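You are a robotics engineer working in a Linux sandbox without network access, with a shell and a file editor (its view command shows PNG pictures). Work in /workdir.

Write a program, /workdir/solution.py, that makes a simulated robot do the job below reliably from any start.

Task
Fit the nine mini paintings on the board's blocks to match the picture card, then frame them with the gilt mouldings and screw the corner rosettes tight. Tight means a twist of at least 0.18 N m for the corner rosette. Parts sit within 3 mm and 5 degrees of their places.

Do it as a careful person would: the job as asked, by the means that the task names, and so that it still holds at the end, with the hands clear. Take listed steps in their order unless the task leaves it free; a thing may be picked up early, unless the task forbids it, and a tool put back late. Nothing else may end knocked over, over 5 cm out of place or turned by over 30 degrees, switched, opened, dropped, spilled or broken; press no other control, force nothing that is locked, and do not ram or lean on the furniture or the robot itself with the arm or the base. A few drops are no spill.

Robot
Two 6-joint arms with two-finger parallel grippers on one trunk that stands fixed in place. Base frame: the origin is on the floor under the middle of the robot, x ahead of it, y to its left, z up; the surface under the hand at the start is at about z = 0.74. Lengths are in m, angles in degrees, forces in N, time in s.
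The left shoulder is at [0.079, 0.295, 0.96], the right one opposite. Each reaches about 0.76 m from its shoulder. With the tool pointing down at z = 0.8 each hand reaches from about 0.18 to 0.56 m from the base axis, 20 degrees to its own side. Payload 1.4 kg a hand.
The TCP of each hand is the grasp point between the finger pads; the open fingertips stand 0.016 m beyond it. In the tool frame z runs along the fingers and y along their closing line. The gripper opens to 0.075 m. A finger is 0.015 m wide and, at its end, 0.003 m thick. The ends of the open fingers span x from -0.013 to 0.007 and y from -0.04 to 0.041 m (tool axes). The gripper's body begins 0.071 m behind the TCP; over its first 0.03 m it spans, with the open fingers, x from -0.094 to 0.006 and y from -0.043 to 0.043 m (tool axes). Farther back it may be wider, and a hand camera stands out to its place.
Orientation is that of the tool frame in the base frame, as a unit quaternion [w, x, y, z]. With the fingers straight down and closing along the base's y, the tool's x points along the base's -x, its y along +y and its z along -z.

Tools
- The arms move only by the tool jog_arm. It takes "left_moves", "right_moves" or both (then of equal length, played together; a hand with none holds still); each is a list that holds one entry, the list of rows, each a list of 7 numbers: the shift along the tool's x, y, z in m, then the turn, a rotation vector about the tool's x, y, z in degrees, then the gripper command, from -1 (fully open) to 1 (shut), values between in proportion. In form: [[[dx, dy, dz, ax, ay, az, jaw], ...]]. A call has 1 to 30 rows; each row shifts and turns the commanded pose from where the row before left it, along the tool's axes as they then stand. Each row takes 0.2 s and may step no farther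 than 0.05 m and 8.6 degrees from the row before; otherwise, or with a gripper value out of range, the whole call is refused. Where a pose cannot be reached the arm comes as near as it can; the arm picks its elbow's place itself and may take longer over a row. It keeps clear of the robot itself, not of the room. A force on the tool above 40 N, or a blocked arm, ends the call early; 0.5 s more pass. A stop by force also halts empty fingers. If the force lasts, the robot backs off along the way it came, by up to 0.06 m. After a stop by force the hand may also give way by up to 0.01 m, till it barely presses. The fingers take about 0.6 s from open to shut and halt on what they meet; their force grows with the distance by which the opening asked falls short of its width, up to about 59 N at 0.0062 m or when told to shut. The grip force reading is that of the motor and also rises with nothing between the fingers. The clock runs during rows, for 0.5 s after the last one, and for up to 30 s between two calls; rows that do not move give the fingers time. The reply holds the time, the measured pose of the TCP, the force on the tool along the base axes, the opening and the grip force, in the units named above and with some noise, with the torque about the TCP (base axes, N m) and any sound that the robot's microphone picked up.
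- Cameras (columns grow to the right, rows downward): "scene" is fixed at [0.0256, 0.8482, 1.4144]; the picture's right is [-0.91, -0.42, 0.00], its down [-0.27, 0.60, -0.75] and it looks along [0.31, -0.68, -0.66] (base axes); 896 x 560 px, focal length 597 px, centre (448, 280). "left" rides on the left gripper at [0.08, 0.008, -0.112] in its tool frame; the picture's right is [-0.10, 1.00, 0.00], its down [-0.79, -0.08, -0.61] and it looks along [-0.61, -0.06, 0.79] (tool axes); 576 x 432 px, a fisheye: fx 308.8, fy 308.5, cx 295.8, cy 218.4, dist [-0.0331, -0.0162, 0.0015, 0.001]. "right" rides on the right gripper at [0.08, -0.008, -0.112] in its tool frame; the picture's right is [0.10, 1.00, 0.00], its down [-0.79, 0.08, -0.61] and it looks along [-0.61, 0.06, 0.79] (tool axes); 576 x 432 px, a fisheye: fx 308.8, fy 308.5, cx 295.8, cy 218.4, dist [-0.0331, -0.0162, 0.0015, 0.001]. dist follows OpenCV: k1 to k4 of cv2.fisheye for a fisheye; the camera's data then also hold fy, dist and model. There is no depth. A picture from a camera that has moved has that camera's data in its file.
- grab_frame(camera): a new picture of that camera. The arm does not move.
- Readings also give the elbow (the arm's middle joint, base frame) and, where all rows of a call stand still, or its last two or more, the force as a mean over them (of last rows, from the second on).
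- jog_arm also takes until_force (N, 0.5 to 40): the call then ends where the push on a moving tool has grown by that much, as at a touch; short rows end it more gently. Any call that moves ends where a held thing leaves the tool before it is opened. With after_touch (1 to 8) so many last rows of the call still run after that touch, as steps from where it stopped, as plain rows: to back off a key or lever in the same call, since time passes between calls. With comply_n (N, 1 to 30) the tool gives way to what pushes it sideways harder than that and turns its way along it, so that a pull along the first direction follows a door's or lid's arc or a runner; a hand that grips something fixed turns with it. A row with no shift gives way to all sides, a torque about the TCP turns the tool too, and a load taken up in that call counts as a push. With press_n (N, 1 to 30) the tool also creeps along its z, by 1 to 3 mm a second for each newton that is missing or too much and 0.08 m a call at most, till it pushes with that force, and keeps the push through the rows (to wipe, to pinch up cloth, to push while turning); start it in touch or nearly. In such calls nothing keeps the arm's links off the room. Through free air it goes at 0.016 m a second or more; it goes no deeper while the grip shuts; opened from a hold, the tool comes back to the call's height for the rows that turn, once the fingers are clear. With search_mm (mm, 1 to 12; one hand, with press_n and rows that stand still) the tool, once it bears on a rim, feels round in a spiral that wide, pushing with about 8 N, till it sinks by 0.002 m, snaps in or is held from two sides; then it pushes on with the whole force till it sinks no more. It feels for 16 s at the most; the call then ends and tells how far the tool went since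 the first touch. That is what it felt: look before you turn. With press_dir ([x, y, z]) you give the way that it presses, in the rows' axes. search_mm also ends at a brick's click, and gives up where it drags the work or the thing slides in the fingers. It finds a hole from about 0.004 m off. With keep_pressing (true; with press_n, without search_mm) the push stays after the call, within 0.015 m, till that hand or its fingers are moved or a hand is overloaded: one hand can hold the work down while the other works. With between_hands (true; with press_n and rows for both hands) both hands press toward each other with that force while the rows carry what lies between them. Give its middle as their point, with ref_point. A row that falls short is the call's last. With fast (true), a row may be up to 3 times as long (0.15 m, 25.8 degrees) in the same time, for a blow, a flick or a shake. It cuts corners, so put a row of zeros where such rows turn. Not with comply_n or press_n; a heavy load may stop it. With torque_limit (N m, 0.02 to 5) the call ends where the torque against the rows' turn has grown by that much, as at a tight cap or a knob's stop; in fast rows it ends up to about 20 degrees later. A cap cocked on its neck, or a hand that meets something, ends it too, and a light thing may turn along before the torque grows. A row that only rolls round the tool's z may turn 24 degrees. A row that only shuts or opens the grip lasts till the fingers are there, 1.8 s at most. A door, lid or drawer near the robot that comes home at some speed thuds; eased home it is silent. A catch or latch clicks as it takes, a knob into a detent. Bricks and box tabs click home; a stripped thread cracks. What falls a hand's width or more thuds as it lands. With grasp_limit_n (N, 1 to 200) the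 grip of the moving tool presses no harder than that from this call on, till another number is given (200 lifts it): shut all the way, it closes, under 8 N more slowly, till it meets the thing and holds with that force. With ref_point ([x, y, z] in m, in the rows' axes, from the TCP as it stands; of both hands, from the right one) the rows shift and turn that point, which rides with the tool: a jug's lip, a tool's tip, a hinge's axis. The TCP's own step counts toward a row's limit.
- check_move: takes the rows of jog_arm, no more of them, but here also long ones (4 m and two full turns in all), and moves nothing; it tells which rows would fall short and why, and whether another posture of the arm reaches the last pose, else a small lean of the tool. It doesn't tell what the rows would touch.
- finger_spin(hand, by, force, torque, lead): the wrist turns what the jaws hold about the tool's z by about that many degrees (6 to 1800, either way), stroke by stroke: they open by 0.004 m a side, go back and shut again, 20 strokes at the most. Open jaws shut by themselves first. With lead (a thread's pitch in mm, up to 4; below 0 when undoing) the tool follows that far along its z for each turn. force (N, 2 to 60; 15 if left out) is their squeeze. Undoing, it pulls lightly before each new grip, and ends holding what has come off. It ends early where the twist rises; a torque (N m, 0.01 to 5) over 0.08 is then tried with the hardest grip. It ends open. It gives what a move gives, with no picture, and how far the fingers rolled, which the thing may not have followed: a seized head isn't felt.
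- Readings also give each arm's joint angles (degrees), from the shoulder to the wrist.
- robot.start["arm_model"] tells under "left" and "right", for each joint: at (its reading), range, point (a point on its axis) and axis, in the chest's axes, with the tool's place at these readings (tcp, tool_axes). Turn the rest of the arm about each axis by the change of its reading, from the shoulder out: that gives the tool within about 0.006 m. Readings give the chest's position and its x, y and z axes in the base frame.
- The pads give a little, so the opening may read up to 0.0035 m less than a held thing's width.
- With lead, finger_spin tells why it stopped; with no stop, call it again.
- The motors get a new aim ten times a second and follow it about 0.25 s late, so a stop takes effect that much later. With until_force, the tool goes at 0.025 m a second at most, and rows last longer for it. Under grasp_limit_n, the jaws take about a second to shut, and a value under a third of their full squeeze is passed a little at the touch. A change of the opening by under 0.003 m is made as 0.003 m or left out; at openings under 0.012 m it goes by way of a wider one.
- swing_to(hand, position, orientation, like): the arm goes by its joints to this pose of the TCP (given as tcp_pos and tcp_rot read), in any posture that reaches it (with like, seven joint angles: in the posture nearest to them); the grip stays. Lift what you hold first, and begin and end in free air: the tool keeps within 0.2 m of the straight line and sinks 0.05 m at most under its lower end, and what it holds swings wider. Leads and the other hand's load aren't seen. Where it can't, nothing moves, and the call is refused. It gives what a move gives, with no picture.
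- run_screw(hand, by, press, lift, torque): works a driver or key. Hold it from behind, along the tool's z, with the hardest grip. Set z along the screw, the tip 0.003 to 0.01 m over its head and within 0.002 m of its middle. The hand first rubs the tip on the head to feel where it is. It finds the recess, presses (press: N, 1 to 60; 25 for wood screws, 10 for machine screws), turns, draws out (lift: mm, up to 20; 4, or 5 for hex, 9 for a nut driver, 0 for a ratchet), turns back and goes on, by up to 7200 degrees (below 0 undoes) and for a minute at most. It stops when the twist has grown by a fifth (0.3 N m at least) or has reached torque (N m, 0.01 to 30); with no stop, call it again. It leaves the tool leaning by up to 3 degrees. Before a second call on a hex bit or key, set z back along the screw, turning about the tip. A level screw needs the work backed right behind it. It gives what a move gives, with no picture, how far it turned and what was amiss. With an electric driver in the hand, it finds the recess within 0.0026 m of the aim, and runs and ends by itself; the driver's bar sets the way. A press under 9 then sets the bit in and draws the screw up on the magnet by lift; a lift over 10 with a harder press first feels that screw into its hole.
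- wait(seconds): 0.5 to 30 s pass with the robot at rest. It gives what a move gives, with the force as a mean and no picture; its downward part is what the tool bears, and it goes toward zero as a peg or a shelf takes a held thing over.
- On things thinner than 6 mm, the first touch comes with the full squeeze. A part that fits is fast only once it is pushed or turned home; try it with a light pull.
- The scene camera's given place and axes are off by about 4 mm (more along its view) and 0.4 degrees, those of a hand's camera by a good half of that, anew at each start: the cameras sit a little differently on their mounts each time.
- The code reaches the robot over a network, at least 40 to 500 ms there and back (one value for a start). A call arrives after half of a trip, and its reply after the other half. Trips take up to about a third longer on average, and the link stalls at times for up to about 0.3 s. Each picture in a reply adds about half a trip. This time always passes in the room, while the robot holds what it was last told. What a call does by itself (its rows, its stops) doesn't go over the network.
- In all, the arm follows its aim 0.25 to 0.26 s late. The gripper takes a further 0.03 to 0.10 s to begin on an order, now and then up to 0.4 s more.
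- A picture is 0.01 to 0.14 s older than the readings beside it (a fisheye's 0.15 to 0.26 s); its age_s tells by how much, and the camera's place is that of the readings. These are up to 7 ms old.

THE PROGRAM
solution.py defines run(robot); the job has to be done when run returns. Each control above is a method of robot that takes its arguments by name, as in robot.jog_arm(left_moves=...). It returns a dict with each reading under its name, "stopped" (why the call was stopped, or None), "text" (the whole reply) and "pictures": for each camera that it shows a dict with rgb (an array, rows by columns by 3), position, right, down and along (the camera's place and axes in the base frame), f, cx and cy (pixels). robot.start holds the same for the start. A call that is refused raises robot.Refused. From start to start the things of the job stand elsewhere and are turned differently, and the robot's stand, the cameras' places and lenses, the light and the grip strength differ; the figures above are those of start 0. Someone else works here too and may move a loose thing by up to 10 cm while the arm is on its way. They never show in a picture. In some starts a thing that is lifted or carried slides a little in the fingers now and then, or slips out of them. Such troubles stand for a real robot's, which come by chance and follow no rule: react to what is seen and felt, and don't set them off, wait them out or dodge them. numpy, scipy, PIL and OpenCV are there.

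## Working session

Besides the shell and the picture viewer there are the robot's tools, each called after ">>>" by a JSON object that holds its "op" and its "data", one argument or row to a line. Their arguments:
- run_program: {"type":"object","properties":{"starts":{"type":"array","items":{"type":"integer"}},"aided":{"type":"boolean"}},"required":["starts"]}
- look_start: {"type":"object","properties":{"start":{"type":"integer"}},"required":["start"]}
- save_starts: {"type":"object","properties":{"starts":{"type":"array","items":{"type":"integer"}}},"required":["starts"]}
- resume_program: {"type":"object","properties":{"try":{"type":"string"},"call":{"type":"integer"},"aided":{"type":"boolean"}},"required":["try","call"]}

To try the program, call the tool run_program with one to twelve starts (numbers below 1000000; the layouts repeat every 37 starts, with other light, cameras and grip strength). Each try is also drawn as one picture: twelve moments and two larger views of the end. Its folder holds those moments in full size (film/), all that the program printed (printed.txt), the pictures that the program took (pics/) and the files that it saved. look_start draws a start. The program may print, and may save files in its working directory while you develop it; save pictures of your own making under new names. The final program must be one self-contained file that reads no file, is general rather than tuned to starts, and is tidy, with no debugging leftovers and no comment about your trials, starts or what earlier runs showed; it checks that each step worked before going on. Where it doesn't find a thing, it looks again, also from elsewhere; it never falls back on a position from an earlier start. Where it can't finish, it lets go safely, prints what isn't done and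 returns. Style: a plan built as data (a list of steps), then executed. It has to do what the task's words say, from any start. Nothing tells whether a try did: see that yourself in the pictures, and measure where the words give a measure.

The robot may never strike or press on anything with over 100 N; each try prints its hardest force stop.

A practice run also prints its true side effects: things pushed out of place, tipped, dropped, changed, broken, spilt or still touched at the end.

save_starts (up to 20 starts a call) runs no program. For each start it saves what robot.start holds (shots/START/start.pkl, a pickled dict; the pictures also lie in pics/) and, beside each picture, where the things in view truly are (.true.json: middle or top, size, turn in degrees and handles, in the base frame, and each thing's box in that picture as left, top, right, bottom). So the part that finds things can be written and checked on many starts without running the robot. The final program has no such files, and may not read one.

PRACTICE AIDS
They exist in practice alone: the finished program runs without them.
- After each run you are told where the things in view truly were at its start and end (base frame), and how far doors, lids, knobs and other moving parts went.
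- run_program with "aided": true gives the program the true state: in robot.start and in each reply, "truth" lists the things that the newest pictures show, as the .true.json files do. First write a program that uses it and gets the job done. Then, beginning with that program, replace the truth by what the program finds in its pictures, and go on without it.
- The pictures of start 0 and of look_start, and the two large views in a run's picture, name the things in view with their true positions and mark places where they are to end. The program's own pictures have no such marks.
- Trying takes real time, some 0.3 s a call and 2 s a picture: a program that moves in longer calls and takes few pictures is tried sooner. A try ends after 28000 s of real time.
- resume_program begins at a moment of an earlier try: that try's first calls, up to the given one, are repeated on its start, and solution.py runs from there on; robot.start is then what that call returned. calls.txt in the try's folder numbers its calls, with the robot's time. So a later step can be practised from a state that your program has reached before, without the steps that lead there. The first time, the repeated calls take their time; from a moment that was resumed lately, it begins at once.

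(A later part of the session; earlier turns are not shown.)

```bash
cd /workdir; cat src/f_scene.py src/g_room.py
```

```text
# ---------------------------------------------------------------------------------------- scene

GRAIN = 2 * MM
GRID_X, GRID_Y = np.meshgrid(np.arange(550) * GRAIN, np.arange(-450, 451) * GRAIN)


@dataclass(eq=False)
class Part:
    """A part, its pose while it lies at a known spot, and where it was last known to be.
    Once it is fitted, its place is the pose in the board's frame where it belongs."""
    kind: Kind
    shape: list
    pose: np.ndarray = None
    last_known: np.ndarray = None
    place: np.ndarray = None
    tight: bool = False

    @property
    def hull(self):
        return apply(self.pose, self.shape[0].hull)

    @cached_property
    def pattern(self):
        return Pattern(self.shape, 2 * MM if self.kind is ROSETTE else 2.5 * MM, 3)

    def lose(self, near=None):
        self.last_known, self.pose, self.place = self.pose if near is None else near, None, None


def cells_of(points):
    """The columns and rows of the scene's maps at which points lie."""
    cells = np.round(points[..., :2] / GRAIN).astype(np.int32) + np.int32([0, len(GRID_X) // 2])
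    return np.clip(cells, 0, np.int32(GRID_X.shape[::-1]) - 1)


def at(chart, points):
    cells = cells_of(points)
    return chart[cells[..., 1], cells[..., 0]]


def blank():
    return np.zeros(GRID_X.shape, np.float32)


def paint(chart, points, value):
    return cv2.fillConvexPoly(chart, cv2.convexHull(cells_of(points)), float(value))


def widened(chart, by):
    size = 2 * round(by / GRAIN) + 1
    return cv2.dilate(chart, cv2.getStructuringElement(cv2.MORPH_ELLIPSE, (size, size)))


def search_card(view):
    """The rough pose of the framed picture on the card."""
    pattern = Pattern(CARD, 4 * MM, 3)
    planes = [upright(x, 0, TABLE, yaw * DEG - QUARTER) @ CARD_STAND for x in np.arange(0.5, 0.9, 0.025) for yaw in (-9, 0, 9)]
    return max((search(view, [pattern], plane, (0.45, 0.02), [0])[0] for plane in planes), key=lambda match: match[0])[2]


def sight_card(view, guess):
    """The pose of the framed picture on the card near a guess, or None."""
    found = fit(view, CARD, guess, (6 * MM, 12 * MM, 4 * DEG, 2 * DEG))
    found = fit(view, CARD, found.pose, (3 * MM, 8 * MM, 2 * DEG, 1 * DEG))
    return found.pose if found.count > 200 and found.support > 0.8 else None


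def read_artworks(views, card):
    """The card's nine artworks, each from the nearest view that shows it whole."""
    sightings, arts = [(view, sight_card(view, card)) for view in views], []
    for row, column in CELLS:
        tiles = [(view, pose @ shift(-column * TILE_PITCH, row * TILE_PITCH)) for view, pose in sightings if pose is not None]
        tiles.sort(key=lambda tile: norm(place_of(tile[0].camera) - place_of(tile[1])))
        faces = [view.flatten(tile, TILE_HALF, TILE_HALF / 20) for view, tile in tiles]
        arts += [rgb for rgb, usable in faces if usable.mean() > 0.98][:1]
    return arts


def shows_gem(view, pose):
    """Whether a rosette's red middle is seen."""
    gem, rim = (sample(view.rgb, view.pixels(apply(pose, np.c_[disc(radius, 12), [height] * 12]))[None])[0] + 8
                for radius, height in ((2.5 * MM, 0.012), (0.011, 0.0095)))
    return np.median(gem[:, 0] / gem[:, 1]) > 1.4 * np.median(rim[:, 0] / rim[:, 1])


class Scene:
    """What is known of the table: where the card, the board and the parts are."""

    def __init__(self):
        self.board = None
        self.paintings, self.parts = [], []
        self.off_table = blank()
        self.card_relief = np.float32(np.clip((GRID_X - 0.54) * np.tan(60 * DEG), 0, 0.29))  # until the card is found

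    def loose(self, kind=None):
        return [part for part in self.parts if part.place is None and kind in (None, part.kind)]

    def fitted(self):
        return [part for part in self.parts if part.place is not None]

    def part_at(self, place):
        return next((part for part in self.parts if part.place is place), None)

    def set_card(self, card):
        foot = levelled(card @ shift(0, -0.154))
        across, behind, _ = np.moveaxis(apply(inv(foot), np.dstack([GRID_X, GRID_Y, 0 * GRID_X])), -1, 0)
        self.card_relief = np.float32(np.clip((behind + 0.008) * np.tan(60 * DEG), 0, 0.29) * (abs(across - 0.06) < 0.23))

    def set_board(self, board):
        """Takes in a new pose of the board; what lies on it has gone along."""
        for part in self.parts:
            if part.pose is not None and self.over_board(part.pose):
                part.pose = board @ inv(self.board) @ part.pose
        self.board = board

    def over_board(self, pose):
        return bool(BOARD[0].covers(place_of(inv(self.board) @ pose)[:2]))

    def set_table(self, views):
        """Finds the table's top: the patch around the board that has the colour next to the board."""
        blueness, count = blank(), blank()
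        for view in views:
            pixels = view.pixels(np.dstack([GRID_X, GRID_Y, TABLE + 0 * GRID_X]))
            eye = place_of(view.camera)
            weight = sample(view.clear, pixels) * (np.hypot(GRID_X - eye[0], GRID_Y - eye[1]) < 0.6)
            blueness += weight * (np.log(sample(view.rgb, pixels) + 8) @ np.float32([-1, 0, 1]))
            count += weight
        blueness /= count + 1e-6
        board = paint(blank(), apply(self.board, BOARD[0].hull), 1)
        usual = np.median(blueness[(widened(board, 0.06) > widened(board, 0.02)) & (count > 0)])
        blue = cv2.morphologyEx(np.uint8((blueness > usual - 0.18) & (count > 0)), cv2.MORPH_OPEN, np.ones((9, 9)))
        _, patches = cv2.connectedComponents(blue | np.uint8(widened(board, 0.03)))
        top = np.argwhere((patches == at(patches, place_of(self.board))) & (blue > 0))[:, ::-1]
        self.off_table = cv2.fillConvexPoly(blank() + 1, cv2.convexHull(top.astype(np.int32)), 0)

    def relief(self, without=None):
        """A map of how high things stand over the table."""
        bodies = [] if self.board is None else [apply(self.board, prism.hull) for prism in BOARD + STUDS]
        bodies += [part.hull for part in self.parts if part is not without and part.pose is not None]
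        heights = blank()
        for points in sorted(bodies, key=lambda points: points[:, 2].max()):
            paint(heights, points, points[:, 2].max() - TABLE)
        return np.maximum(heights, self.card_relief)

    def unhidden(self, view, without=None):
        """The usable pixels of a view, less those that the other loose parts and the hand's load cover."""
        hulls = [part.hull for part in self.loose() if part is not without and part.pose is not None]
        if view.arm.held not in (None, without):
            hulls.append(apply(view.hand @ view.arm.load, view.arm.held.shape[0].hull))
        return view.without(hulls)

    def board_shape(self, without=None):
        """The board with the parts that are fitted to it."""
        return BOARD + [prism.moved(levelled(inv(self.board) @ part.pose))
                        for part in self.fitted() if part is not without for prism in part.shape]

    def sight_board(self, view, spread=3 * MM, guess=None):
        """Measures the board anew in a view. Returns whether that worked."""
        clear, shape, guess = self.unhidden(view), self.board_shape(), self.board if guess is None else guess
        guess = upright(*place_of(guess)[:2], TABLE, yaw_of(guess))
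        found = fit(view, shape, guess, (spread, 2 * MM, 0.4 * DEG, spread * 5), clear)
        found = fit(view, shape, found.pose, (1.5 * MM, 2 * MM, 0.4 * DEG, 0.5 * DEG), clear)
        good = found.count >= 60 and found.support > 0.6
        if good:
            self.set_board(found.pose)
        return good

    def search_board(self, view):
        """Searches a view for the board around its last place. Returns whether it was found."""
        pattern = Pattern(self.board_shape(), 3 * MM, 4)
        score, _, pose = search(view, [pattern], self.board @ shift(z=BLOCK_TOP), (0.14, 0.14), np.arange(-40, 41, 4) * DEG)[0]
        return score > 0.25 and self.sight_board(view, 5 * MM, pose @ shift(z=-BLOCK_TOP))

    def sight(self, view, part, guess, spread=5 * MM, height=1.5 * MM, lean=0.3 * DEG):
        """Measures a part near a guess. Returns its fit if the picture bears it out, else None."""
        clear = self.unhidden(view, part)
        twist = 1e-4 if part.kind is ROSETTE else spread / norm(part.shape[0].outline[0])
        found = fit(view, part.shape, guess, (spread, height, lean, twist), clear)
        found = fit(view, part.shape, found.pose, (1.5 * MM, height, lean, min(twist, 1 * DEG)), clear)
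        if found.count < 30 or found.support < 0.65 or part.kind is ROSETTE and not shows_gem(view, found.pose):
            return None
        return found

    def identify(self, view, part, guess, height, lean):
        """Like sight, but it also makes sure which painting it is, and which way round a part lies."""
        turns = {PAINTING: range(0, 90, 15), MOULDING: (0, 180), ROSETTE: (0,)}[part.kind]
        fits = [self.sight(view, part, guess @ turn(Z, angle * DEG), 4 * MM, height, lean) for angle in turns]
        found = max(filter(None, fits), key=lambda found: found.count, default=None)
        if found and part.kind is PAINTING:
            scores = likeness(view, found.pose, [painting.shape[0].colour for painting in self.paintings])
            index, quarters = np.unravel_index(scores.argmax(), scores.shape)
            found.pose = found.pose @ turn(Z, quarters * QUARTER)
            return found if self.paintings[index] is part and scores.max() > 0.6 else None
        if found and part.kind is MOULDING:
            ends = apply(found.pose, [(x, y, 0.006) for x in (-0.115, 0.115) for y in (-0.008, 0.008)])
            return found if view.shows(ends).reshape(2, 2).all(1).any() else None
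        return found

    def search_parts(self, views, parts, anyhow=False):
        """Searches views for parts that lie flat on the table, or anyhow on top of something."""
        level, height, lean = (TABLE + 0.015, 8 * MM, 8 * DEG) if anyhow else (TABLE, 1.5 * MM, 0.3 * DEG)
        for kind, least in product((PAINTING, MOULDING, ROSETTE), (0.55, 0.3)):
            for view in views:
                wanted = [part for part in parts if part.kind is kind and part.pose is None]
                models = wanted if kind is PAINTING else wanted[:1]
                middle = place_of(view.camera) - 0.5 * (view.camera[2, 3] - TABLE) * view.hand[:3, 2] / view.hand[2, 2]
                matches = search(view, [model.pattern for model in models], shift(*middle[:2], level + 0.01), (0.26, 0.26),
                                 np.multiply(kind.yaws, DEG), 1 if kind is PAINTING else 6, self.unhidden(view)) if models else []
                for score, index, pose in matches:
                    part = wanted[index] if kind is PAINTING else next((part for part in wanted if part.pose is None), None)
                    if part and score > least and not self.taken(pose, kind):
                        found = self.identify(view, part, pose @ shift(z=-0.01), height, lean)
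                        if found and not self.taken(found.pose, kind):
                            part.pose = found.pose
                            self.refine(views, part, height, lean)

    def review(self, view):
        """Measures the loose parts that should be in plain sight, and searches for those that are gone."""
        for part in self.loose():
            if part.pose is not None and view.shows(part.hull).all() and view.steepness(part.pose) > 0.5:
                found = self.sight(view, part, part.pose, 4 * MM, 2 * MM, 1 * DEG)
                if found:
                    part.pose = found.pose
                else:
                    part.lose()
        for anyhow in (False, True):
            self.search_parts([view], self.loose(), anyhow)

    def refine(self, views, part, height, lean):
        """Measures a part again in the view that shows it best."""
        def worth(view):
            return view.shows(part.hull).mean() ** 3 * view.steepness(part.pose) / norm(place_of(view.camera) - place_of(part.pose))
        found = self.identify(max(views, key=worth), part, part.pose, height, lean)
        if found:
            part.pose = found.pose

    def taken(self, pose, kind):
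        """Whether the card, another loose part or a fitted part of this kind is at this spot."""
        return at(self.card_relief, place_of(pose)) > 0.02 or any(
            part.shape[0].covers(place_of(inv(part.pose) @ pose)[:2], 4 * MM)
            for part in self.parts if part.pose is not None and (part.place is None or part.kind is kind))
# --------------------------------------------------------------------------- grasps and ways

HOVER, CLOSE, WIDE = 0.045, 4 * MM, 12 * MM
HEADINGS = turn(Z, np.arange(0, 360, 15) * DEG)
FIRST_TURN = 150 * DEG


@dataclass
class Hop:
    """One carry of a part: by which arm and grasp, from where to where, and whether that is its goal."""
    effort: float
    part: Part
    arm: Arm
    grasp: np.ndarray
    source: np.ndarray
    target: np.ndarray
    final: bool


def raised(pose, height):
    return shift(z=max(0, height - pose[2, 3])) @ pose


class Room:
    """The free space over the table, as if one part were not there."""

    def __init__(self, scene, arms, without=None):
        self.scene, self.arms = scene, arms
        relief = scene.relief(without)
        self.charts = {margin: widened(relief, margin) for margin in (0, CLOSE, WIDE)}

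    def meets(self, points, margin):
        """Whether each set of points comes within a margin of something on the table."""
        heights = at(self.charts[margin], points)
        return ((heights > 0) & (TABLE + heights + margin > points[..., 2])).any(-1)

    def hand_efforts(self, arm, hands, cloud):
        """How awkward hand poses are: infinitely, where they are out of reach or blocked."""
        efforts = np.full(hands.shape[:-2], np.inf)
        usable = arm.reaches(hands, 2 * MM) & arm.reaches(shift(z=HOVER) @ hands)
        hands = hands[usable]
        points = apply(hands, cloud)
        efforts[usable] = np.where(self.meets(points, 0) | arm.meets_body(hands, cloud), np.inf,
                                   1.5 * self.meets(points, CLOSE) + 0.4 * ~arm.reaches(hands, 15 * MM))
        return efforts

    def efforts(self, kind, poses, fingers=True):
        """The effort of each grasp, by each arm, on a part at each pose; the fingers' ends may be left out."""
        cloud = hand_cloud(kind.width + 4 * MM)
        cloud = cloud if fingers else cloud[cloud[:, 2] > 0.025]
        efforts = np.stack([self.hand_efforts(arm, poses[:, None] @ kind.grasps, cloud) for arm in self.arms], 1)
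        return efforts + ((kind.grips[2] - 10) / 50) ** 2

    def fitting(self, kind, pose):
        """The poses in which a part fits a place, and the efforts of putting it there."""
        _, offset, tilt = kind.grips
        poses = pose @ (HEADINGS if kind is ROSETTE else turn(Z, np.zeros(1)))
        efforts = self.efforts(kind, poses, fingers=False) + ((tilt - 10) / 25) ** 2
        if kind is ROSETTE:
            efforts = np.mean([np.roll(efforts, step, 0) for step in range(round(FIRST_TURN / DEG / 15) + 1)], 0)
        suitable = (offset == kind.offsets[0]) & (abs(tilt) <= (10 if kind is ROSETTE else 30))
        return poses, np.where(suitable, efforts, np.inf)

    def spots(self, part, near, random, keep_clear=0):
        """Free spots on the table where a part can be laid down, and the efforts of doing so."""
        x, y, yaw = random.uniform((0.2, -0.6, 0), (0.65, 0.6, 2 * np.pi), (4000, 3)).T
        poses = upright(x, y, TABLE, yaw)
        taken = self.charts[WIDE] + widened(self.scene.off_table + keep_clear, WIDE) + (GRID_X < 0.19)
        poses = poses[~at(taken, apply(poses, part.shape[0].hull)).any(-1)][:500]
        return poses, self.efforts(part.kind, poses) + norm(place_of(poses) - place_of(near), axis=1)[:, None, None]

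    def next_hop(self, part, goals, spots, noise):
        """The first carry on the easiest way to a goal, which may lead over spots and both arms."""
        sources = levelled(part.pose) @ (HEADINGS if part.kind is ROSETTE else turn(Z, np.zeros(1)))
        taking = self.efforts(part.kind, sources)
        taking += noise(taking.shape)
        targets, laying = (np.concatenate(pair) for pair in zip(goals, spots))
        final = np.arange(len(targets)) < len(goals[0])
        onward = laying + np.where(final, 0, np.inf)[:, None, None]
        for _ in range(3):
            to_go = np.where(final, 0, 1.5 + (laying + onward.min(0)).min((1, 2)))
            onward = laying + to_go[:, None, None]
        totals = taking.min(0) + onward.min(0)
        arm, grasp = np.unravel_index(totals.argmin(), totals.shape)
        target = onward[:, arm, grasp].argmin()
        return Hop(totals.min(), part, self.arms[arm], part.kind.grasps[grasp], sources[taking[:, arm, grasp].argmin()],
                   targets[target], final[target])

    def way(self, arm, goal):
        """Joint angles along a free way to a hand pose."""
        cloud = hand_cloud(max(arm.gap, arm.opening))
        if arm.held:
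            cloud = np.vstack([cloud, apply(arm.load, arm.held.shape[0].hull)])
        ways = [[goal]]
        for height in max(arm.hand[2, 3], goal[2, 3]) + np.array([0, 0.04, 0.1, 0.16]):
            ways += [[raised(arm.hand, height), *hub, raised(goal, height), goal]
                     for hub in ([], [stance(0.38, 0.25 * arm.side, height, 0, 10)])]
        troubles = []
        for waypoints in ways:
            hands = arm.hand_at(arm.route(waypoints, stride=0.02))
            points = apply(hands, cloud)
            troubles.append(self.meets(points, WIDE).sum() + 10 * (self.meets(points, 0) | arm.meets_body(hands, cloud)).sum())
            if not troubles[-1]:
                break
        return arm.route(ways[np.argmin(troubles)])

    def outlooks(self, arm, target, count):
        """Hand poses that show a place from postures as different as can be."""
        heading, tilt, height = np.array(list(product(range(-180, 180, 15), (-10, 5, 20, 35), (0.09, 0.14, 0.22)))).T
        hands = stance(*place_of(target)[:2], TABLE, heading, tilt) @ shift(0.02, 0, height)
        cloud = hand_cloud(FULLY_OPEN)
        hands = hands[arm.reaches(hands, 0.01) & ~self.meets(apply(hands, cloud), WIDE) & ~arm.meets_body(hands, cloud)]
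        if not len(hands):
            return hands
        postures = arm.solve(hands)[0] * (1, 1, 0.6, 1, 2, 0.5)
        chosen = [postures[:, 5].argmax()]
        while len(chosen) < count:
            chosen.append(norm(postures[:, None] - postures[chosen], axis=2).min(1).argmax())
        return hands[sorted(chosen, key=lambda index: postures[index, 5])]

    def suits_work(self, board):
        """Whether all rosettes could be screwed on with the board at this pose."""
        return all(np.isfinite(self.fitting(ROSETTE, board @ place)[1]).any() for place in ROSETTE_PLACES)

    def working_pose(self):
        """The nearest pose of the board that suits the work with some room to spare."""
        x, y, yaw = np.array(list(product(np.arange(0.33, 0.47, 0.01), np.arange(-0.08, 0.17, 0.02), (1, 0.5, 0)))).T
        boards = upright(x, y, TABLE, yaw * yaw_of(self.scene.board))
        hull = BOARD[0].hull
        moves = norm(apply(boards, hull) - apply(self.scene.board, hull), axis=2).mean(1)
        overhang = at(self.scene.off_table, apply(boards, hull)).mean(1)
        steady = ~at(self.scene.off_table, apply(boards, hull * 0.65)).any(1) & ~at(self.scene.card_relief, apply(boards, hull)).any(1)
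        for index in np.argsort(moves + 0.1 * overhang):
            if steady[index] and all(self.suits_work(shift(*off) @ boards[index]) for off in box(8 * MM)):
                return boards[index]
        raise Setback("no place for the board is within reach")
```

```bash
cd /workdir; cat src/h_job.py src/i_plan.py
```

```text
# ------------------------------------------------------------------------------------------ job

# Hand poses of the left arm (x, y, z, heading, tilt); the right arm mirrors them.
SURVEY = [(0.42, 0.50, 0.98, 90, 0), (0.44, 0.32, 0.98, 90, 0), (0.42, 0.40, 0.98, 0, 25), (0.30, 0.40, 0.98, 0, 0),
          (0.44, 0.28, 0.98, -90, 0), (0.40, 0.10, 0.98, 0, 20), (0.36, 0.10, 1.0, 0, 45), (0.48, 0.12, 0.98, 0, 45)]
PARKED = (0.2, 0.47, 0.98, 45, 0)


def mirrored(arm, x, y, z, heading, tilt):
    return stance(x, y * arm.side, z, heading * arm.side, tilt)


def miss(pose, place):
    """How far a pose is from a place: sideways and upward, and by which angle."""
    step = step_of(inv(place) @ pose)
    return norm(step[:2]), step[2], norm(step[3:])


class Job:
    """The robot's skills for this job."""

    def __init__(self, robot):
        self.robot, self.scene = robot, Scene()
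        self.arms = [Arm(robot, "left"), Arm(robot, "right")]
        self.random, self.doubt = np.random.default_rng(0), 0.0

    def room(self, without=None):
        return Room(self.scene, self.arms, without)

    # ---- moving and looking

    def park(self, arm):
        if norm(place_of(arm.hand) - place_of(mirrored(arm, *PARKED))) > 0.04:
            arm.follow(self.room().way(arm, mirrored(arm, *PARKED)))

    def travel(self, arm, goal):
        self.park(self.arms[arm is self.arms[0]])
        arm.follow(self.room().way(arm, goal), rest=2)

    def look(self, arm):
        arm.read_camera(self.robot.grab_frame(camera=arm.name)["pictures"][arm.name])
        return View(arm, arm.picture)

    def look_from(self, arm, hand):
        self.travel(arm, hand)
        return self.look(arm)

    def nearest_arm(self, pose):
        return self.arms[int(pose[1, 3] < 0)]

    def get_to_know(self, arm):
        """Looks over an arm's side of the table and calibrates the arm. Returns its views and the board's pose."""
        arm.opening = FULLY_OPEN
        views = [self.look_from(arm, mirrored(arm, *pose)) for pose in SURVEY]
        arm.fingertips = find_fingertips(views)
        board, sightings = search_bare_board(views)
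        board, _ = calibrate(arm, sightings, board)
        board_views = [self.look_from(arm, hand) for hand in self.room().outlooks(arm, board, 7)]
        for _ in range(2):
            board, agreeing = recalibrate(arm, views + board_views, board)
        if agreeing < 7:
            raise Setback(f"the views of the {arm.name} hand do not agree")
        return views, board

    def survey(self):
        """Calibrates the arms, reads the card and finds the parts."""
        scene = self.scene
        views, boards = zip(*(self.get_to_know(arm) for arm in self.arms))
        scene.board = boards[1]
        if miss(*boards)[0] < 0.025:
            scene.board = boards[0] @ motion(step_of(inv(boards[0]) @ boards[1]) / 2)
            for arm, board in zip(self.arms, boards):
                arm.frame = scene.board @ inv(board) @ arm.frame
        self.read_card([view for some in views for view in some[-2:]][::-1])
        views = views[0] + views[1]
        scene.set_table(views)
        scene.parts = scene.paintings + [Part(kind, shape) for kind, shape in [(MOULDING, MOULDING_SHAPE), (ROSETTE, ROSETTE_SHAPE)] * 4]
        scene.search_parts(views, scene.parts)

    def read_card(self, views):
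        card = next((card for card in (sight_card(view, search_card(view)) for view in views) if card is not None), None)
        if card is None:
            raise Setback("the card is not in sight")
        self.scene.set_card(card)
        arm = self.nearest_arm(card)
        for aside in (0, 0.07, -0.07):
            if len(read_artworks(views, card)) < len(CELLS):
                views.append(self.look_from(arm, stance(min(card[0, 3] - 0.2, 0.5), card[1, 3] + aside, 1.03, 0, 45)))
        arts = read_artworks(views, card)
        if len(arts) < len(CELLS):
            raise Setback("the card's picture is not seen whole")
        self.scene.paintings = [Part(PAINTING, painting_shape(art)) for art in arts]

    def find(self, part):
        """Looks for a part around where it was last, and then all over the table."""
        tour = [(arm, mirrored(arm, *pose)) for arm in self.arms[::1 if part.kind is PAINTING else -1] for pose in SURVEY]
        for near in (self.scene.board, part.last_known):
            if near is not None:
                arm = self.nearest_arm(near)
                tour = [(arm, hand) for hand in self.room().outlooks(arm, near, 3)] + tour
        for arm, hand in tour:
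            arm.opening = FULLY_OPEN
            self.scene.review(self.look_from(arm, hand))
            if part.pose is not None:
                return
        raise Setback(f"a {part.kind.name} is not to be found")

    def see_board(self, view):
        """Measures the board in a view."""
        if not (self.scene.sight_board(view) or self.scene.search_board(view)):
            raise Setback("the board is not where it was")

    # ---- carrying

    def close_on(self, arm, hand, width):
        """Lowers the open hand into a grasp and shuts it."""
        arm.go(shift(z=0.018) @ hand, stride=0.02)
        arm.settle(shift(z=0.018) @ hand, 1 * MM, 2)
        arm.go(hand, stride=5 * MM, rest=2, free=False)
        if miss(arm.hand, hand)[1] > 4 * MM:
            raise Setback("the fingers met something")
        arm.settle(hand, 1 * MM, 2)
        arm.grip(0)
        if abs(arm.gap - width + 1 * MM) > 2.5 * MM:
            raise Setback("the fingers did not close on the part")

    def take(self, hop):
        arm, part, width = hop.arm, hop.part, hop.part.kind.width
        arm.opening = width + 0.014
        view = self.look_from(arm, shift(z=HOVER) @ hop.source @ hop.grasp)
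        flat = part.pose[2, 3] < TABLE + 6 * MM and lean_of(part.pose) < 3 * DEG
        guess = part.pose @ turn(Z, yaw_of(hop.source) - yaw_of(part.pose))
        guess = upright(*place_of(guess)[:2], TABLE, yaw_of(guess)) if flat else guess
        found = self.scene.sight(view, part, guess, 6 * MM, *((1.5 * MM, 0.3 * DEG) if flat else (3 * MM, 3 * DEG)))
        if not found:
            part.lose()
            self.scene.review(view)
            raise Setback(f"the {part.kind.name} is not where it was")
        part.pose, room = found.pose, self.room(part)
        hand = (levelled(part.pose) if flat else part.pose) @ hop.grasp
        if not arm.reaches(hand, -2 * MM):
            raise Setback(f"the {part.kind.name} lies out of this grasp's reach")
        arm.opening = width + next((play for play in (0.014, 0.009) if not room.meets(apply(hand, hand_cloud(width + play + 2 * MM)), 0)), 0.006)
        self.close_on(arm, hand, width)
        arm.held, arm.load = part, inv(arm.hand) @ part.pose
        arm.load[1, 3] = 0
        part.lose()
        arm.go(shift(z=HOVER) @ arm.hand, stride=0.015, rest=2)
        self.see_load(self.look(arm))

    def see_load(self, view):
        """Measures how the part sits in the hand."""
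        arm = view.arm
        if arm.gap < arm.held.kind.width - 5 * MM:
            raise Setback(f"the {arm.held.kind.name} has slipped from the fingers")
        found = self.scene.sight(view, arm.held, view.hand @ arm.load, 2.5 * MM, 2.5 * MM, 4 * DEG)
        if found:
            arm.load = inv(view.hand) @ found.pose

    def let_go(self, arm):
        """Opens the fingers a little and lifts the hand off the part."""
        part = arm.held
        part.pose, arm.held = arm.hand @ arm.load, None
        arm.grip(part.kind.width + 5 * MM)
        arm.go(shift(z=0.015) @ arm.hand, stride=5 * MM, rest=0, free=False)
        arm.go(shift(z=HOVER - 0.01) @ arm.hand, stride=0.02, rest=2)

    def lay_down(self, arm, spot):
        self.see_load(self.look_from(arm, shift(z=HOVER) @ spot @ inv(arm.load)))
        hand = spot @ inv(arm.load)
        arm.go(shift(z=0.015) @ hand, stride=0.02)
        arm.go(shift(z=-1.5 * MM) @ hand, stride=5 * MM, rest=2, free=False)
        if miss(arm.hand @ arm.load, spot)[1] > 5 * MM:
            raise Setback("the spot on the table is not free")
        self.let_go(arm)

    def fetch(self, parts, goals_in):
        """Takes the part that is easiest to bring to a goal, changing grasp or hand on the table if need be.
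        Returns the last hop, with the part in hand."""
        for _ in range(5):
            if all(part.pose is None for part in parts):
                self.find(parts[0])
            hops = []
            for part in parts:
                if part.pose is not None:
                    room = self.room(part)
                    hops.append(room.next_hop(part, goals_in(room), room.spots(part, part.pose, self.random),
                                              lambda shape: self.doubt * self.random.random(shape)))
            hop = min(hops, key=lambda hop: hop.effort)
            if np.isinf(hop.effort):
                raise Setback(f"no grasp leads the {hop.part.kind.name} to its place")
            self.take(hop)
            if hop.final:
                return hop
            self.lay_down(hop.arm, hop.target)
        raise Setback("the part does not get nearer to its place")

    def recover(self):
        """Brings the hands into free air and empties them."""
        for arm in self.arms:
            arm.read(self.robot.wait(seconds=0.5))
            if arm.held and arm.gap < arm.held.kind.width - 5 * MM:
                arm.held.lose(arm.hand @ arm.load)
                arm.held = None
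            if not arm.held and arm.opening < arm.gap + 3 * MM:
                arm.grip(arm.gap + 6 * MM)
            arm.go(raised(arm.hand, TABLE + 0.075), stride=0.015, free=False)
            arm.reset_aim()
            if arm.held:
                spots, _ = self.room().spots(arm.held, arm.hand, self.random)
                efforts = self.room().hand_efforts(arm, spots @ inv(arm.load), hand_cloud(arm.gap + 6 * MM))
                self.lay_down(arm, spots[(efforts + norm(place_of(spots) - place_of(arm.hand), axis=1)).argmin()])

    # ---- the board

    def board_suits(self):
        return self.room().suits_work(self.scene.board)

    def pull_board(self):
        """Slides the board within reach, after clearing its way."""
        scene = self.scene
        goal = self.room().working_pose()
        path = widened(paint(blank(), apply(np.array([scene.board, goal]), BOARD[0].hull).reshape(-1, 3), 1), 8 * MM)
        for part in scene.loose():
            if part.pose is not None and at(path, part.hull).any():
                near = part.pose
                hop = self.fetch([part], lambda room: room.spots(part, near, self.random, widened(path, 0.015)))
                self.lay_down(hop.arm, hop.target)
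        self.slide_board(goal)

    def slide_board(self, goal):
        scene = self.scene
        handle = MIDDLE_PAINTING if scene.part_at(PAINTING_PLACES[4]) else MIDDLE_BLOCK
        efforts = self.room().efforts(handle, scene.board[None], fingers=False)[0]
        efforts += np.where([arm.reaches(goal @ handle.grasps, 5 * MM) & ~arm.meets_body(goal @ handle.grasps, hand_cloud(handle.width))
                             for arm in self.arms], self.doubt * self.random.random(efforts.shape), np.inf)
        if np.isinf(efforts.min()):
            raise Setback("the board is out of reach")
        index, grasp = np.unravel_index(efforts.argmin(), efforts.shape)
        arm, grasp, before = self.arms[index], handle.grasps[grasp], scene.board
        arm.opening = handle.width + 0.012
        self.see_board(self.look_from(arm, shift(z=HOVER) @ scene.board @ grasp))
        if miss(scene.board, before)[0] > 0.015:
            raise Setback("the board has been moved")
        self.close_on(arm, levelled(scene.board) @ grasp, handle.width)
        grasp, goal = inv(scene.board) @ arm.hand, shift(z=scene.board[2, 3] - TABLE) @ goal
        arm.go(goal @ grasp, stride=8 * MM, rest=2, free=False)
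        arm.go(goal @ inv(arm.hand @ inv(grasp)) @ goal @ grasp, stride=8 * MM, rest=2, free=False)
        arm.go(arm.hand, free=False)
        scene.set_board(levelled(arm.hand @ inv(grasp)))
        arm.grip(handle.width + 8 * MM)
        arm.go(shift(z=HOVER + 0.02) @ arm.hand, stride=0.01, rest=2)
        self.see_board(self.look(arm))
        if miss(scene.board, goal)[0] > 0.012:
            raise Setback("the board did not come along")

    # ---- fitting

    def bring(self, parts, place):
        """Brings one of these parts over its place. Returns the arm and the place, turned as the part will be."""
        hop = self.fetch(parts, lambda room: room.fitting(parts[0].kind, self.scene.board @ place))
        place = place @ turn(Z, np.round(yaw_of(inv(self.scene.board @ place) @ hop.target) / (15 * DEG)) * 15 * DEG)
        self.travel(hop.arm, raised(self.scene.board @ place, TABLE + 0.055) @ inv(hop.arm.load))
        self.see_work(hop.arm)
        return hop.arm, place

    def see_work(self, arm):
        """Measures the held part and the board in one picture. Returns the part's pose in the board's frame."""
        view, before = self.look(arm), self.scene.board
        self.see_load(view)
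        self.see_board(view)
        if miss(self.scene.board, before)[0] > 0.03:
            raise Setback("the board has been moved")
        return inv(self.scene.board) @ view.hand @ arm.load

    def hand_for(self, arm, pose):
        """The hand's pose that puts the held part at a pose in the board's frame."""
        return self.scene.board @ pose @ inv(arm.load)

    def align(self, arm, pose, within):
        """Holds the part at a pose over the board, going by sight."""
        for _ in range(4):
            arm.go(self.hand_for(arm, pose), stride=0.01)
            arm.settle(self.hand_for(arm, pose), within)
            aside, _, angle = miss(self.see_work(arm), pose)
            if aside < 1.5 * within and angle < 1.5 * DEG:
                return

    def feel_home(self, arm, home, press, within):
        """Presses the part down lightly and circles it until it has sunk home. Returns whether it has."""
        for radius in (0, 1 * MM, 1.5 * MM, 2.2 * MM):
            circle = [shift(x, y, -press) @ home for x, y in [*disc(radius, 8 if radius else 1), (0, 0)]]
            arm.go(*(self.hand_for(arm, pose) for pose in circle), stride=4 * MM, rest=2, free=False)
            if miss(self.see_work(arm), home)[1] < within:
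                return True
        return False

    def leave_fitted(self, arm, place):
        """Lets go of a part and makes sure that it sits in its place."""
        part = arm.held
        self.let_go(arm)
        view = self.look(arm)
        self.see_board(view)
        found = self.scene.sight(view, part, part.pose, 2 * MM, 2 * MM, 1.5 * DEG)
        if not found:
            part.lose()
            raise Setback(f"the {part.kind.name} is not where it was put")
        part.pose = found.pose
        aside, above, angle = miss(inv(self.scene.board) @ part.pose, place)
        if aside > 2.2 * MM or above > 2.5 * MM or angle > 3 * DEG:
            raise Setback(f"the {part.kind.name} does not sit in its place")
        part.place = place

    def fit_painting(self, index):
        place = PAINTING_PLACES[index]
        arm, _ = self.bring([self.scene.paintings[index]], place)
        for _ in range(3):
            self.align(arm, shift(z=0.011) @ place, 0.5 * MM)
            if self.feel_home(arm, place, 2 * MM, 2.5 * MM):
                return self.leave_fitted(arm, place)
        raise Setback("the painting does not go onto its block")

    def lay_moulding(self, place):
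        """Lowers a moulding beside its studs and slides it in: its mitres guide it."""
        arm, _ = self.bring(self.scene.loose(MOULDING), place)
        for _ in range(3):
            self.align(arm, place @ shift(0, 6 * MM, 0.026), 0.7 * MM)
            arm.go(self.hand_for(arm, place @ shift(0, 6 * MM, 1 * MM)), stride=5 * MM, rest=2, free=False)
            _, above, angle = miss(self.see_work(arm), place)
            if above < 4 * MM and angle < 2.5 * DEG:
                arm.go(self.hand_for(arm, place @ shift(0, -1 * MM, -1 * MM)), stride=2 * MM, rest=2, free=False)
                self.see_work(arm)
                return self.leave_fitted(arm, place)
            arm.go(shift(z=0.026) @ arm.hand, stride=0.01)
        raise Setback("the moulding does not go between its studs")

    def start_rosette(self, place):
        """Sets a rosette on a stud and turns it until a light pull shows that its thread has caught."""
        arm, top = self.bring(self.scene.loose(ROSETTE), place)
        for _ in range(4):
            self.align(arm, shift(z=3.5 * MM) @ top, 0.4 * MM)
            if self.feel_home(arm, shift(z=-2.5 * MM) @ top, 3 * MM, 1.2 * MM):
                turned = [top @ turn(Z, -angle) for angle in np.linspace(0, FIRST_TURN, 19)]
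                arm.go(*(self.hand_for(arm, shift(z=-6 * MM) @ pose) for pose in turned), rest=2, free=False)
                self.see_work(arm)
                arm.go(self.hand_for(arm, shift(z=2 * MM) @ turned[-1]), stride=2 * MM, rest=2, free=False)
                if miss(self.see_work(arm), place)[1] < -0.8 * MM:
                    part = arm.held
                    arm.go(self.hand_for(arm, shift(z=-3 * MM) @ turned[-1]), free=False)
                    self.let_go(arm)
                    part.place = place
                    return
            arm.go(shift(z=6 * MM) @ arm.hand)
        raise Setback("the rosette's thread does not catch")
# ----------------------------------------------------------------------------------------- plan

MOST_TRIES = 8


@dataclass(eq=False)
class Step:
    """A step of the plan. Steps of one stage may be taken in any order."""
    stage: int
    name: str
    action: object
    is_done: object
    tries: int = 0


def make_plan(job):
    scene = job.scene
    plan = [Step(0, "read the card and find the parts", job.survey, lambda: scene.parts),
            Step(1, "bring the board within reach", job.pull_board, job.board_suits)]
    plan += [Step(2, f"fit painting {index + 1}", partial(job.fit_painting, index), partial(scene.part_at, place))
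             for index, place in enumerate(PAINTING_PLACES)]
    plan += [Step(3, f"lay moulding {index + 1}", partial(job.lay_moulding, place), partial(scene.part_at, place))
             for index, place in enumerate(MOULDING_PLACES)]
    plan += [Step(4, f"start rosette {index + 1}", partial(job.start_rosette, place), partial(scene.part_at, place))
             for index, place in enumerate(ROSETTE_PLACES)]
    return plan


def next_step(plan):
    """The least tried of the earliest stage's steps that are still to do, or None."""
    for _, steps in groupby(plan, key=lambda step: step.stage):
        waiting = [step for step in steps if not step.is_done()]
        if waiting:
            return min(waiting, key=lambda step: step.tries)
    return None


def attempt(job, name, action):
    """Returns whether an action went through."""
    try:
        action()
        return True
    except (Setback, job.robot.Refused) as setback:
        print(f"{name}: {setback}")
        return False


def execute(job, plan):
    while (step := next_step(plan)) and step.tries < MOST_TRIES:
        job.doubt, step.tries = 0.5 * step.tries, step.tries + 1
        if not attempt(job, step.name, step.action):
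            any(attempt(job, "recover", job.recover) for _ in range(4))


def run(robot):
    job = Job(robot)
    plan = make_plan(job)
    execute(job, plan)
    for arm in job.arms:
        attempt(job, "clear the hands", partial(job.park, arm))
    undone = [step.name for step in plan if not (job.scene.parts and step.is_done())]
    print("Not done: " + "; ".join(undone) if undone else "Done.")
```

```bash
cd /workdir; cat dev/runner.py dev/rv.py dev/build.py dev/lab.py; ls dev runs
```

```text
"""dev wrapper: traces skills, logs calls, writes checkpoints. Used as: solution.py = source + 'from runner import wrap; run=wrap(globals())'"""
import pickle,time,os,json,traceback,functools,sys
import numpy as np
np.set_printoptions(precision=1,suppress=True,linewidth=220)
class Rec:
    def __init__(s,robot,n=0):
        s.robot=robot;s.start=robot.start;s.Refused=robot.Refused;s.n=n;s.clock=0;s.f=open('calls.pkl','wb');s.pics=0;s.truth=robot.start.get('truth');s.last=robot.start
    def __getattr__(s,name):
        if name.startswith('__'): raise AttributeError(name)
        def f(**k):
            s.n+=1;r=getattr(s.robot,name)(**k);rr={a:b for a,b in r.items() if a!='pictures'};s.clock=r.get('clock',s.clock)
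            if name=='grab_frame': s.pics+=1
            else: s.last=r
            if 'truth' in r: s.truth=r['truth']
            pickle.dump((s.n,name,k,rr),s.f);s.f.flush()
            if r.get('stopped') or any('sound' in a or 'reach' in a for a in r) or name in('finger_spin',): s.log('  !',name,r['text'].replace('\n',' | ')[:700] if name=='finger_spin' else [(a,r[a]) for a in r if a=='stopped' or 'sound' in a or 'reach' in a])
            return r
        return f
def wrap_run(G,resume=None,patch=None):
    def run(robot):
        np=G['np'];inv=np.linalg.inv;MM=.001;DEG=np.pi/180;out=open('trace.txt','w');t0=time.time();depth=[0]
        R=Rec(robot)
        def log(*a): print('%4d %6.1f'%(R.n,R.clock),' '*depth[0],*a,file=out,flush=True)
        R.log=log;G['log']=log
        fmt=G['fmt']=lambda T:np.round(G['step_of'](T)/([MM]*3+[DEG]*3),1)
        def desc(T): return '(%.3f %.3f %.3f h%.0f t%.0f)'%(*T[:3,3],G['yaw_of'](T)/DEG,np.degrees(np.arcsin(T[2,0]))*1)
        def hook(cls,name,after=None,before=None):
            o=getattr(cls,name)
            def f(*a,**k):
                if before: log(name,*before(*a,**k));depth[0]+=1
                try: r=o(*a,**k)
                finally:
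                    if before: depth[0]-=1
                if after: log(name,*after(r,*a,**k))
                return r
            setattr(cls,name,f)
        Job,Scene,Arm,View=G['Job'],G['Scene'],G['Arm'],G['View']
        ofit=G['fit'];last=[None]
        def fit(*a,**k): last[0]=ofit(*a,**k);return last[0]
        G['fit']=fit;q=lambda:'n%d s%.2f'%(last[0].count,last[0].support)
        os.makedirs('views',exist_ok=True);olook=Job.look
        def look(s,a):
            v=olook(s,a);v.n=R.n
            pickle.dump(dict(arm=a.name,joints=a.joints,gap=a.gap,cal=a.calibration,frame=a.frame,mount=a.given_mount,load=a.load if a.held else None,held=s.scene.parts.index(a.held) if a.held else None,board=s.scene.board,
                parts=[(p.pose,p.place) for p in s.scene.parts],lens={k:x for k,x in v.lens.items() if k!='rgb'},png=G['cv2'].imencode('.png',v.lens['rgb'])[1]),open('views/%d.pkl'%R.n,'wb'))
            return v
        Job.look=look
        hook(Job,'take',before=lambda s,h:(h.arm.name,h.part.kind.name,s.scene.parts.index(h.part),'from',desc(h.source@h.grasp),'to',desc(h.target@h.grasp),'final' if h.final else 'stage','e%.1f'%h.effort))
        hook(Job,'close_on',after=lambda r,s,a,h,w:(fmt(inv(h)@a.hand),'gap',a.gap))
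        hook(Job,'see_load',after=lambda r,s,v:(fmt(v.arm.load),q()))
        hook(Job,'see_work',after=lambda r,s,a:(fmt(inv(min(G['PAINTING_PLACES'] if a.held.kind.name=='painting' else G['MOULDING_PLACES'] if a.held.kind.name=='moulding' else G['ROSETTE_PLACES'],key=lambda p:np.linalg.norm((p-r)[:2,3])))@r),'board',fmt(s.scene.board)[[0,1,2,5]],q(),'F',a.force))
        hook(Job,'leave_fitted',after=lambda r,s,a,p:(fmt(inv(s.scene.board@p)@s.scene.part_at(p).pose),q()))
        hook(Job,'feel_home',before=lambda *a:())
        hook(Job,'lay_down',before=lambda s,a,T:(desc(T),))
        hook(Job,'find',before=lambda s,p:(p.kind.name,))
        hook(Job,'slide_board',before=lambda s,g:(desc(s.scene.board),desc(g)),after=lambda r,s,g:(desc(s.scene.board),))
        hook(Job,'get_to_know',after=lambda r,s,a:(a.name,desc(r[1]),a.fingertips is not None,a.calibration/([DEG]*6+[MM]*3+[DEG]*2+[MM]*3+[DEG]*3)))
        hook(Job,'survey',after=lambda r,s:([None if p.pose is None else desc(p.pose) for p in s.scene.parts],))
        osight=Scene.sight
        def sight(s,v,p,g,*a,**k):
            r=osight(s,v,p,g,*a,**k)
            if sys._getframe(1).f_code.co_name not in('<listcomp>','identify','see_load'): log(' sight',p.kind.name,'OK' if r else 'FAIL',fmt(inv(g)@last[0].pose),q())
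            return r
        Scene.sight=sight
        job=Job(R)
        if resume:
            ck=pickle.load(open(resume(robot) if callable(resume) else resume,'rb'));R.n=ck['n'];restore(G,job,ck)
        oatt=G['attempt']
        def attempt(j,name,action):
            if j.scene.parts and not any(a.held for a in j.arms): dump(G,j,R.n)
            log('=====',name,'real %.0f cpu %.0f'%(time.time()-t0,time.process_time()))
            def act():
                try: action()
                except (G['Setback'],R.Refused) as e: log('SETBACK',repr(e));depth[0]=0;raise
            return oatt(j,name,act)
        G['attempt']=attempt;G['Job']=lambda r:job;G['JobClass']=Job
        try:
            if patch: patch(G,job,R)
            G['plain_run'](R)
        except Exception: log(traceback.format_exc());print(traceback.format_exc()[-900:])
        log('END real %.0f cpu %.0f pics %d'%(time.time()-t0,time.process_time(),R.pics))
    return run
def places(G): return G['PAINTING_PLACES']+G['MOULDING_PLACES']+G['ROSETTE_PLACES']
def dump(G,j,n):
    S=j.scene;P=places(G);os.makedirs('ck',exist_ok=True)
    if not os.path.exists('ck/maps.npz'): np.savez_compressed('ck/maps.npz',off_table=S.off_table,card_relief=S.card_relief)
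    pickle.dump(dict(n=n,maps=os.path.abspath('ck/maps.npz'),arms=[{k:v for k,v in a.__dict__.items() if k not in('robot','picture')} for a in j.arms],
        scene={k:v for k,v in S.__dict__.items() if k not in('parts','paintings','off_table','card_relief')},
        parts=[dict({k:v for k,v in p.__dict__.items() if k not in('kind','shape','pattern','place')},kind=p.kind.name,art=p.shape[0].colour,place=next((i for i,x in enumerate(P) if x is p.place),None)) for p in S.parts]),open('ck/%d.pkl'%n,'wb'))
def restore(G,j,ck):
    S=j.scene;P=places(G);S.__dict__.update(ck['scene']);S.__dict__.update(np.load(ck['maps']));S.parts=[]
    for a,d in zip(j.arms,ck['arms']): a.__dict__.update(d)
    for d in ck['parts']:
        d=dict(d);k=d.pop('kind').upper();art=d.pop('art');pl=d.pop('place')
        p=G['Part'](G[k],G['painting_shape'](art) if k=='PAINTING' else G[k+'_SHAPE']);p.__dict__.update(d);p.place=None if pl is None else P[pl];S.parts.append(p)
    S.paintings=S.parts[:9]
"""replay helpers for traced runs"""
import sys; sys.path.insert(0,'/workdir/dev')
from lab import *
load(globals())
import runner
START=pickle.load(open('/workdir/shots/0/start.pkl','rb'))
class Rb: start=START
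def calls(d):
    f=open(f'/workdir/runs/{d}/calls.pkl','rb');o=[]
    while True:
        try: o.append(pickle.load(f))
        except EOFError: return o
def fmt(T): return np.round(step_of(T)/([MM]*3+[DEG]*3),1)
def job_at(d,n):
    import os
    ks=sorted(int(f[:-4]) for f in os.listdir(f'/workdir/runs/{d}/ck') if f.endswith('pkl'));k=max([x for x in ks if x<=n] or ks[:1])
    j=Job(Rb);runner.restore(globals(),j,pickle.load(open(f'/workdir/runs/{d}/ck/{k}.pkl','rb')));return j
def view_at(d,n,j=None):
    j=j or job_at(d,n);r=pickle.load(open(f'/workdir/runs/{d}/views/{n}.pkl','rb'));a=j.arms[r['arm']=='right']
    a.joints,a.gap,a.calibration,a.frame,a.given_mount,a.load=r['joints'],r['gap'],r['cal'],r['frame'],r['mount'],r['load']
    if 'slack' in r: a.slack=r['slack']
    P=runner.places(globals());j.scene.board=r['board']
    for p,(T,pl) in zip(j.scene.parts,r['parts']): p.pose=T;p.place=None if pl is None else next(x for x in P if np.allclose(x,pl))
    a.held=None if r['held'] is None else j.scene.parts[r['held']]
    return j,View(a,dict(r['lens'],rgb=cv2.imdecode(r['png'],1)))
def overlay(v,items=(),S=2,clear=None,crop=None):
    im=cv2.resize(v.lens['rgb'],None,fx=S,fy=S,interpolation=cv2.INTER_CUBIC)
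    cs,_=cv2.findContours(cv2.resize(v.clear if clear is None else clear,None,fx=S,fy=S),cv2.RETR_LIST,cv2.CHAIN_APPROX_NONE);cv2.drawContours(im,cs,-1,(255,0,255),1)
    for sh,T in items:
        P=visible_edges(sh,apply(inv(T),place_of(v.camera)))[0]
        for u in (v.pixels(apply(T,P))+.5)*S-.5: cv2.circle(im,tuple(np.round(u*16).astype(int)),12,(0,255,0),-1,cv2.LINE_AA,4)
    if crop is not None:
        c=np.round(v.pixels(np.array(crop[0]))*S).astype(int);h=int(crop[1]*S);im=cv2.copyMakeBorder(im,h,h,h,h,0);c=np.clip(c,0,[int(576*S),int(432*S)]);im=im[c[1]:c[1]+2*h,c[0]:c[0]+2*h]
    return im
def show(d,ns,cols=2,S=1.3,crop=None):
    ims=[]
    for n in ns:
        j,v=view_at(d,n);it=[(j.scene.board_shape(),j.scene.board)]+[(p.shape,p.pose) for p in j.scene.loose() if p.pose is not None]
        if v.arm.held: it.append((v.arm.held.shape,v.hand@v.arm.load))
        im=overlay(v,it,S,crop=crop and (place_of(v.hand),crop));cv2.putText(im,str(n),(5,20),0,.7,(255,255,0),2);ims.append(im)
    sheet(ims,'/workdir/tmp/a.png',cols)
if __name__=='__main__':
    a=sys.argv;show(a[1],[int(x) for x in a[2].split(',')],int(a[3]) if len(a)>3 else 2,float(a[4]) if len(a)>4 else 1.3,int(a[5]) if len(a)>5 else None)
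"""build.py [dev [resume_ck] [patch_module]]"""
import sys;sys.path.insert(0,'/workdir/dev')
from lab import source
s=source();a=sys.argv[1:]
if a:
    ck=a[1] if len(a)>1 and a[1]!='-' else None;pm=a[2] if len(a)>2 else None
    s+=f"\n\nimport sys;sys.path.insert(0,'/workdir/dev')\nimport runner\nplain_run=run\n"+(f"from {pm} import patch\n" if pm else "patch=None\n")+f"run=runner.wrap_run(globals(),{ck!r},patch)\n"
open('/workdir/solution.py','w').write(s);compile(s,'s','exec');print(len(s.splitlines()),'lines')
"""dev helpers: load src modules into one namespace, record and replay logs"""
import glob,os,pickle,time,sys,json
import numpy as np, cv2
np.set_printoptions(precision=2,suppress=True,linewidth=190)
def source(): return '\n\n'.join(open(f).read() for f in sorted(glob.glob('/workdir/src/*.py')))
def load(ns):
    for f in sorted(glob.glob('/workdir/src/*.py')): exec(compile(open(f).read(),f,'exec'),ns)
class Rec:
    def __init__(s,robot):
        s.robot=robot;s.start=robot.start;s.Refused=robot.Refused;s.log=[('start',{},robot.start,0)];s.last=robot.start;s.t0=time.time();s.truth=robot.start.get('truth')
    def __getattr__(s,name):
        if name.startswith('__'): raise AttributeError(name)
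        def f(**k):
            t=time.time();r=getattr(s.robot,name)(**k);rr=dict(r)
            if 'pictures' in r: rr['pictures']={c:dict(p,rgb=None,png=cv2.imencode('.png',p['rgb'])[1]) for c,p in r['pictures'].items()}
            s.log.append((name,k,rr,time.time()-t))
            if 'left_tcp_pos' in r: s.last=r
            if 'truth' in r and name=='grab_frame': s.truth=r['truth']
            return r
        return f
    def save(s): pickle.dump(s.log,open('log.pkl','wb'))
def readlog(d):
    L=pickle.load(open(f'/workdir/runs/{d}/log.pkl' if '/' not in d else d,'rb'))
    for e in L:
        for p in e[2].get('pictures',{}).values():
            if p['rgb'] is None: p['rgb']=cv2.imdecode(p['png'],1)
    return L
def save(f,im): cv2.imwrite(f,np.ascontiguousarray(np.clip(im,0,255).astype(np.uint8)[...,::-1] if im.ndim==3 else np.clip(im,0,255).astype(np.uint8)))
def sheet(ims,f,cols,scale=1):
    ims=[cv2.resize(np.clip(i if i.ndim==3 else np.dstack([i]*3),0,255).astype(np.uint8),None,fx=scale,fy=scale,interpolation=cv2.INTER_CUBIC if scale>1 else cv2.INTER_AREA) for i in ims]
    h=max(i.shape[0] for i in ims)+2;w=max(i.shape[1] for i in ims)+2;o=np.zeros((h*-(-len(ims)//cols),w*cols,3),np.uint8)
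    for k,i in enumerate(ims): o[k//cols*h:k//cols*h+i.shape[0],k%cols*w:k%cols*w+i.shape[1]]=i
    save(f,o)
dev:
__pycache__
ba.py
base.py
bfit.py
build.py
ctl.py
ctl2.py
darm.py
exp.py
geo1.py
kfit.py
kfit2.py
kfit3.py
lab.py
layouts.py
mont.py
runner.py
rv.py
t1.py
t10.py
t11.py
t12.py
t13.py
t14.py
t15.py
t16.py
t17.py
t18.py
t2.py
t3.py
t4.py
t5.py
t6.py
t7.py
t8.py
t9.py
vis.py

runs:
003_start5
004_start0
005_start0
006_start0
007_start0
008_start0
009_start0
010_start0
011_start0
012_start1
012_start20
012_start27
013_start1
014_start1
015_start12
015_start22
015_start23
015_start32
016_start1
016_start22
016_start26
016_start29
017_start26
018_start2
018_start27
```

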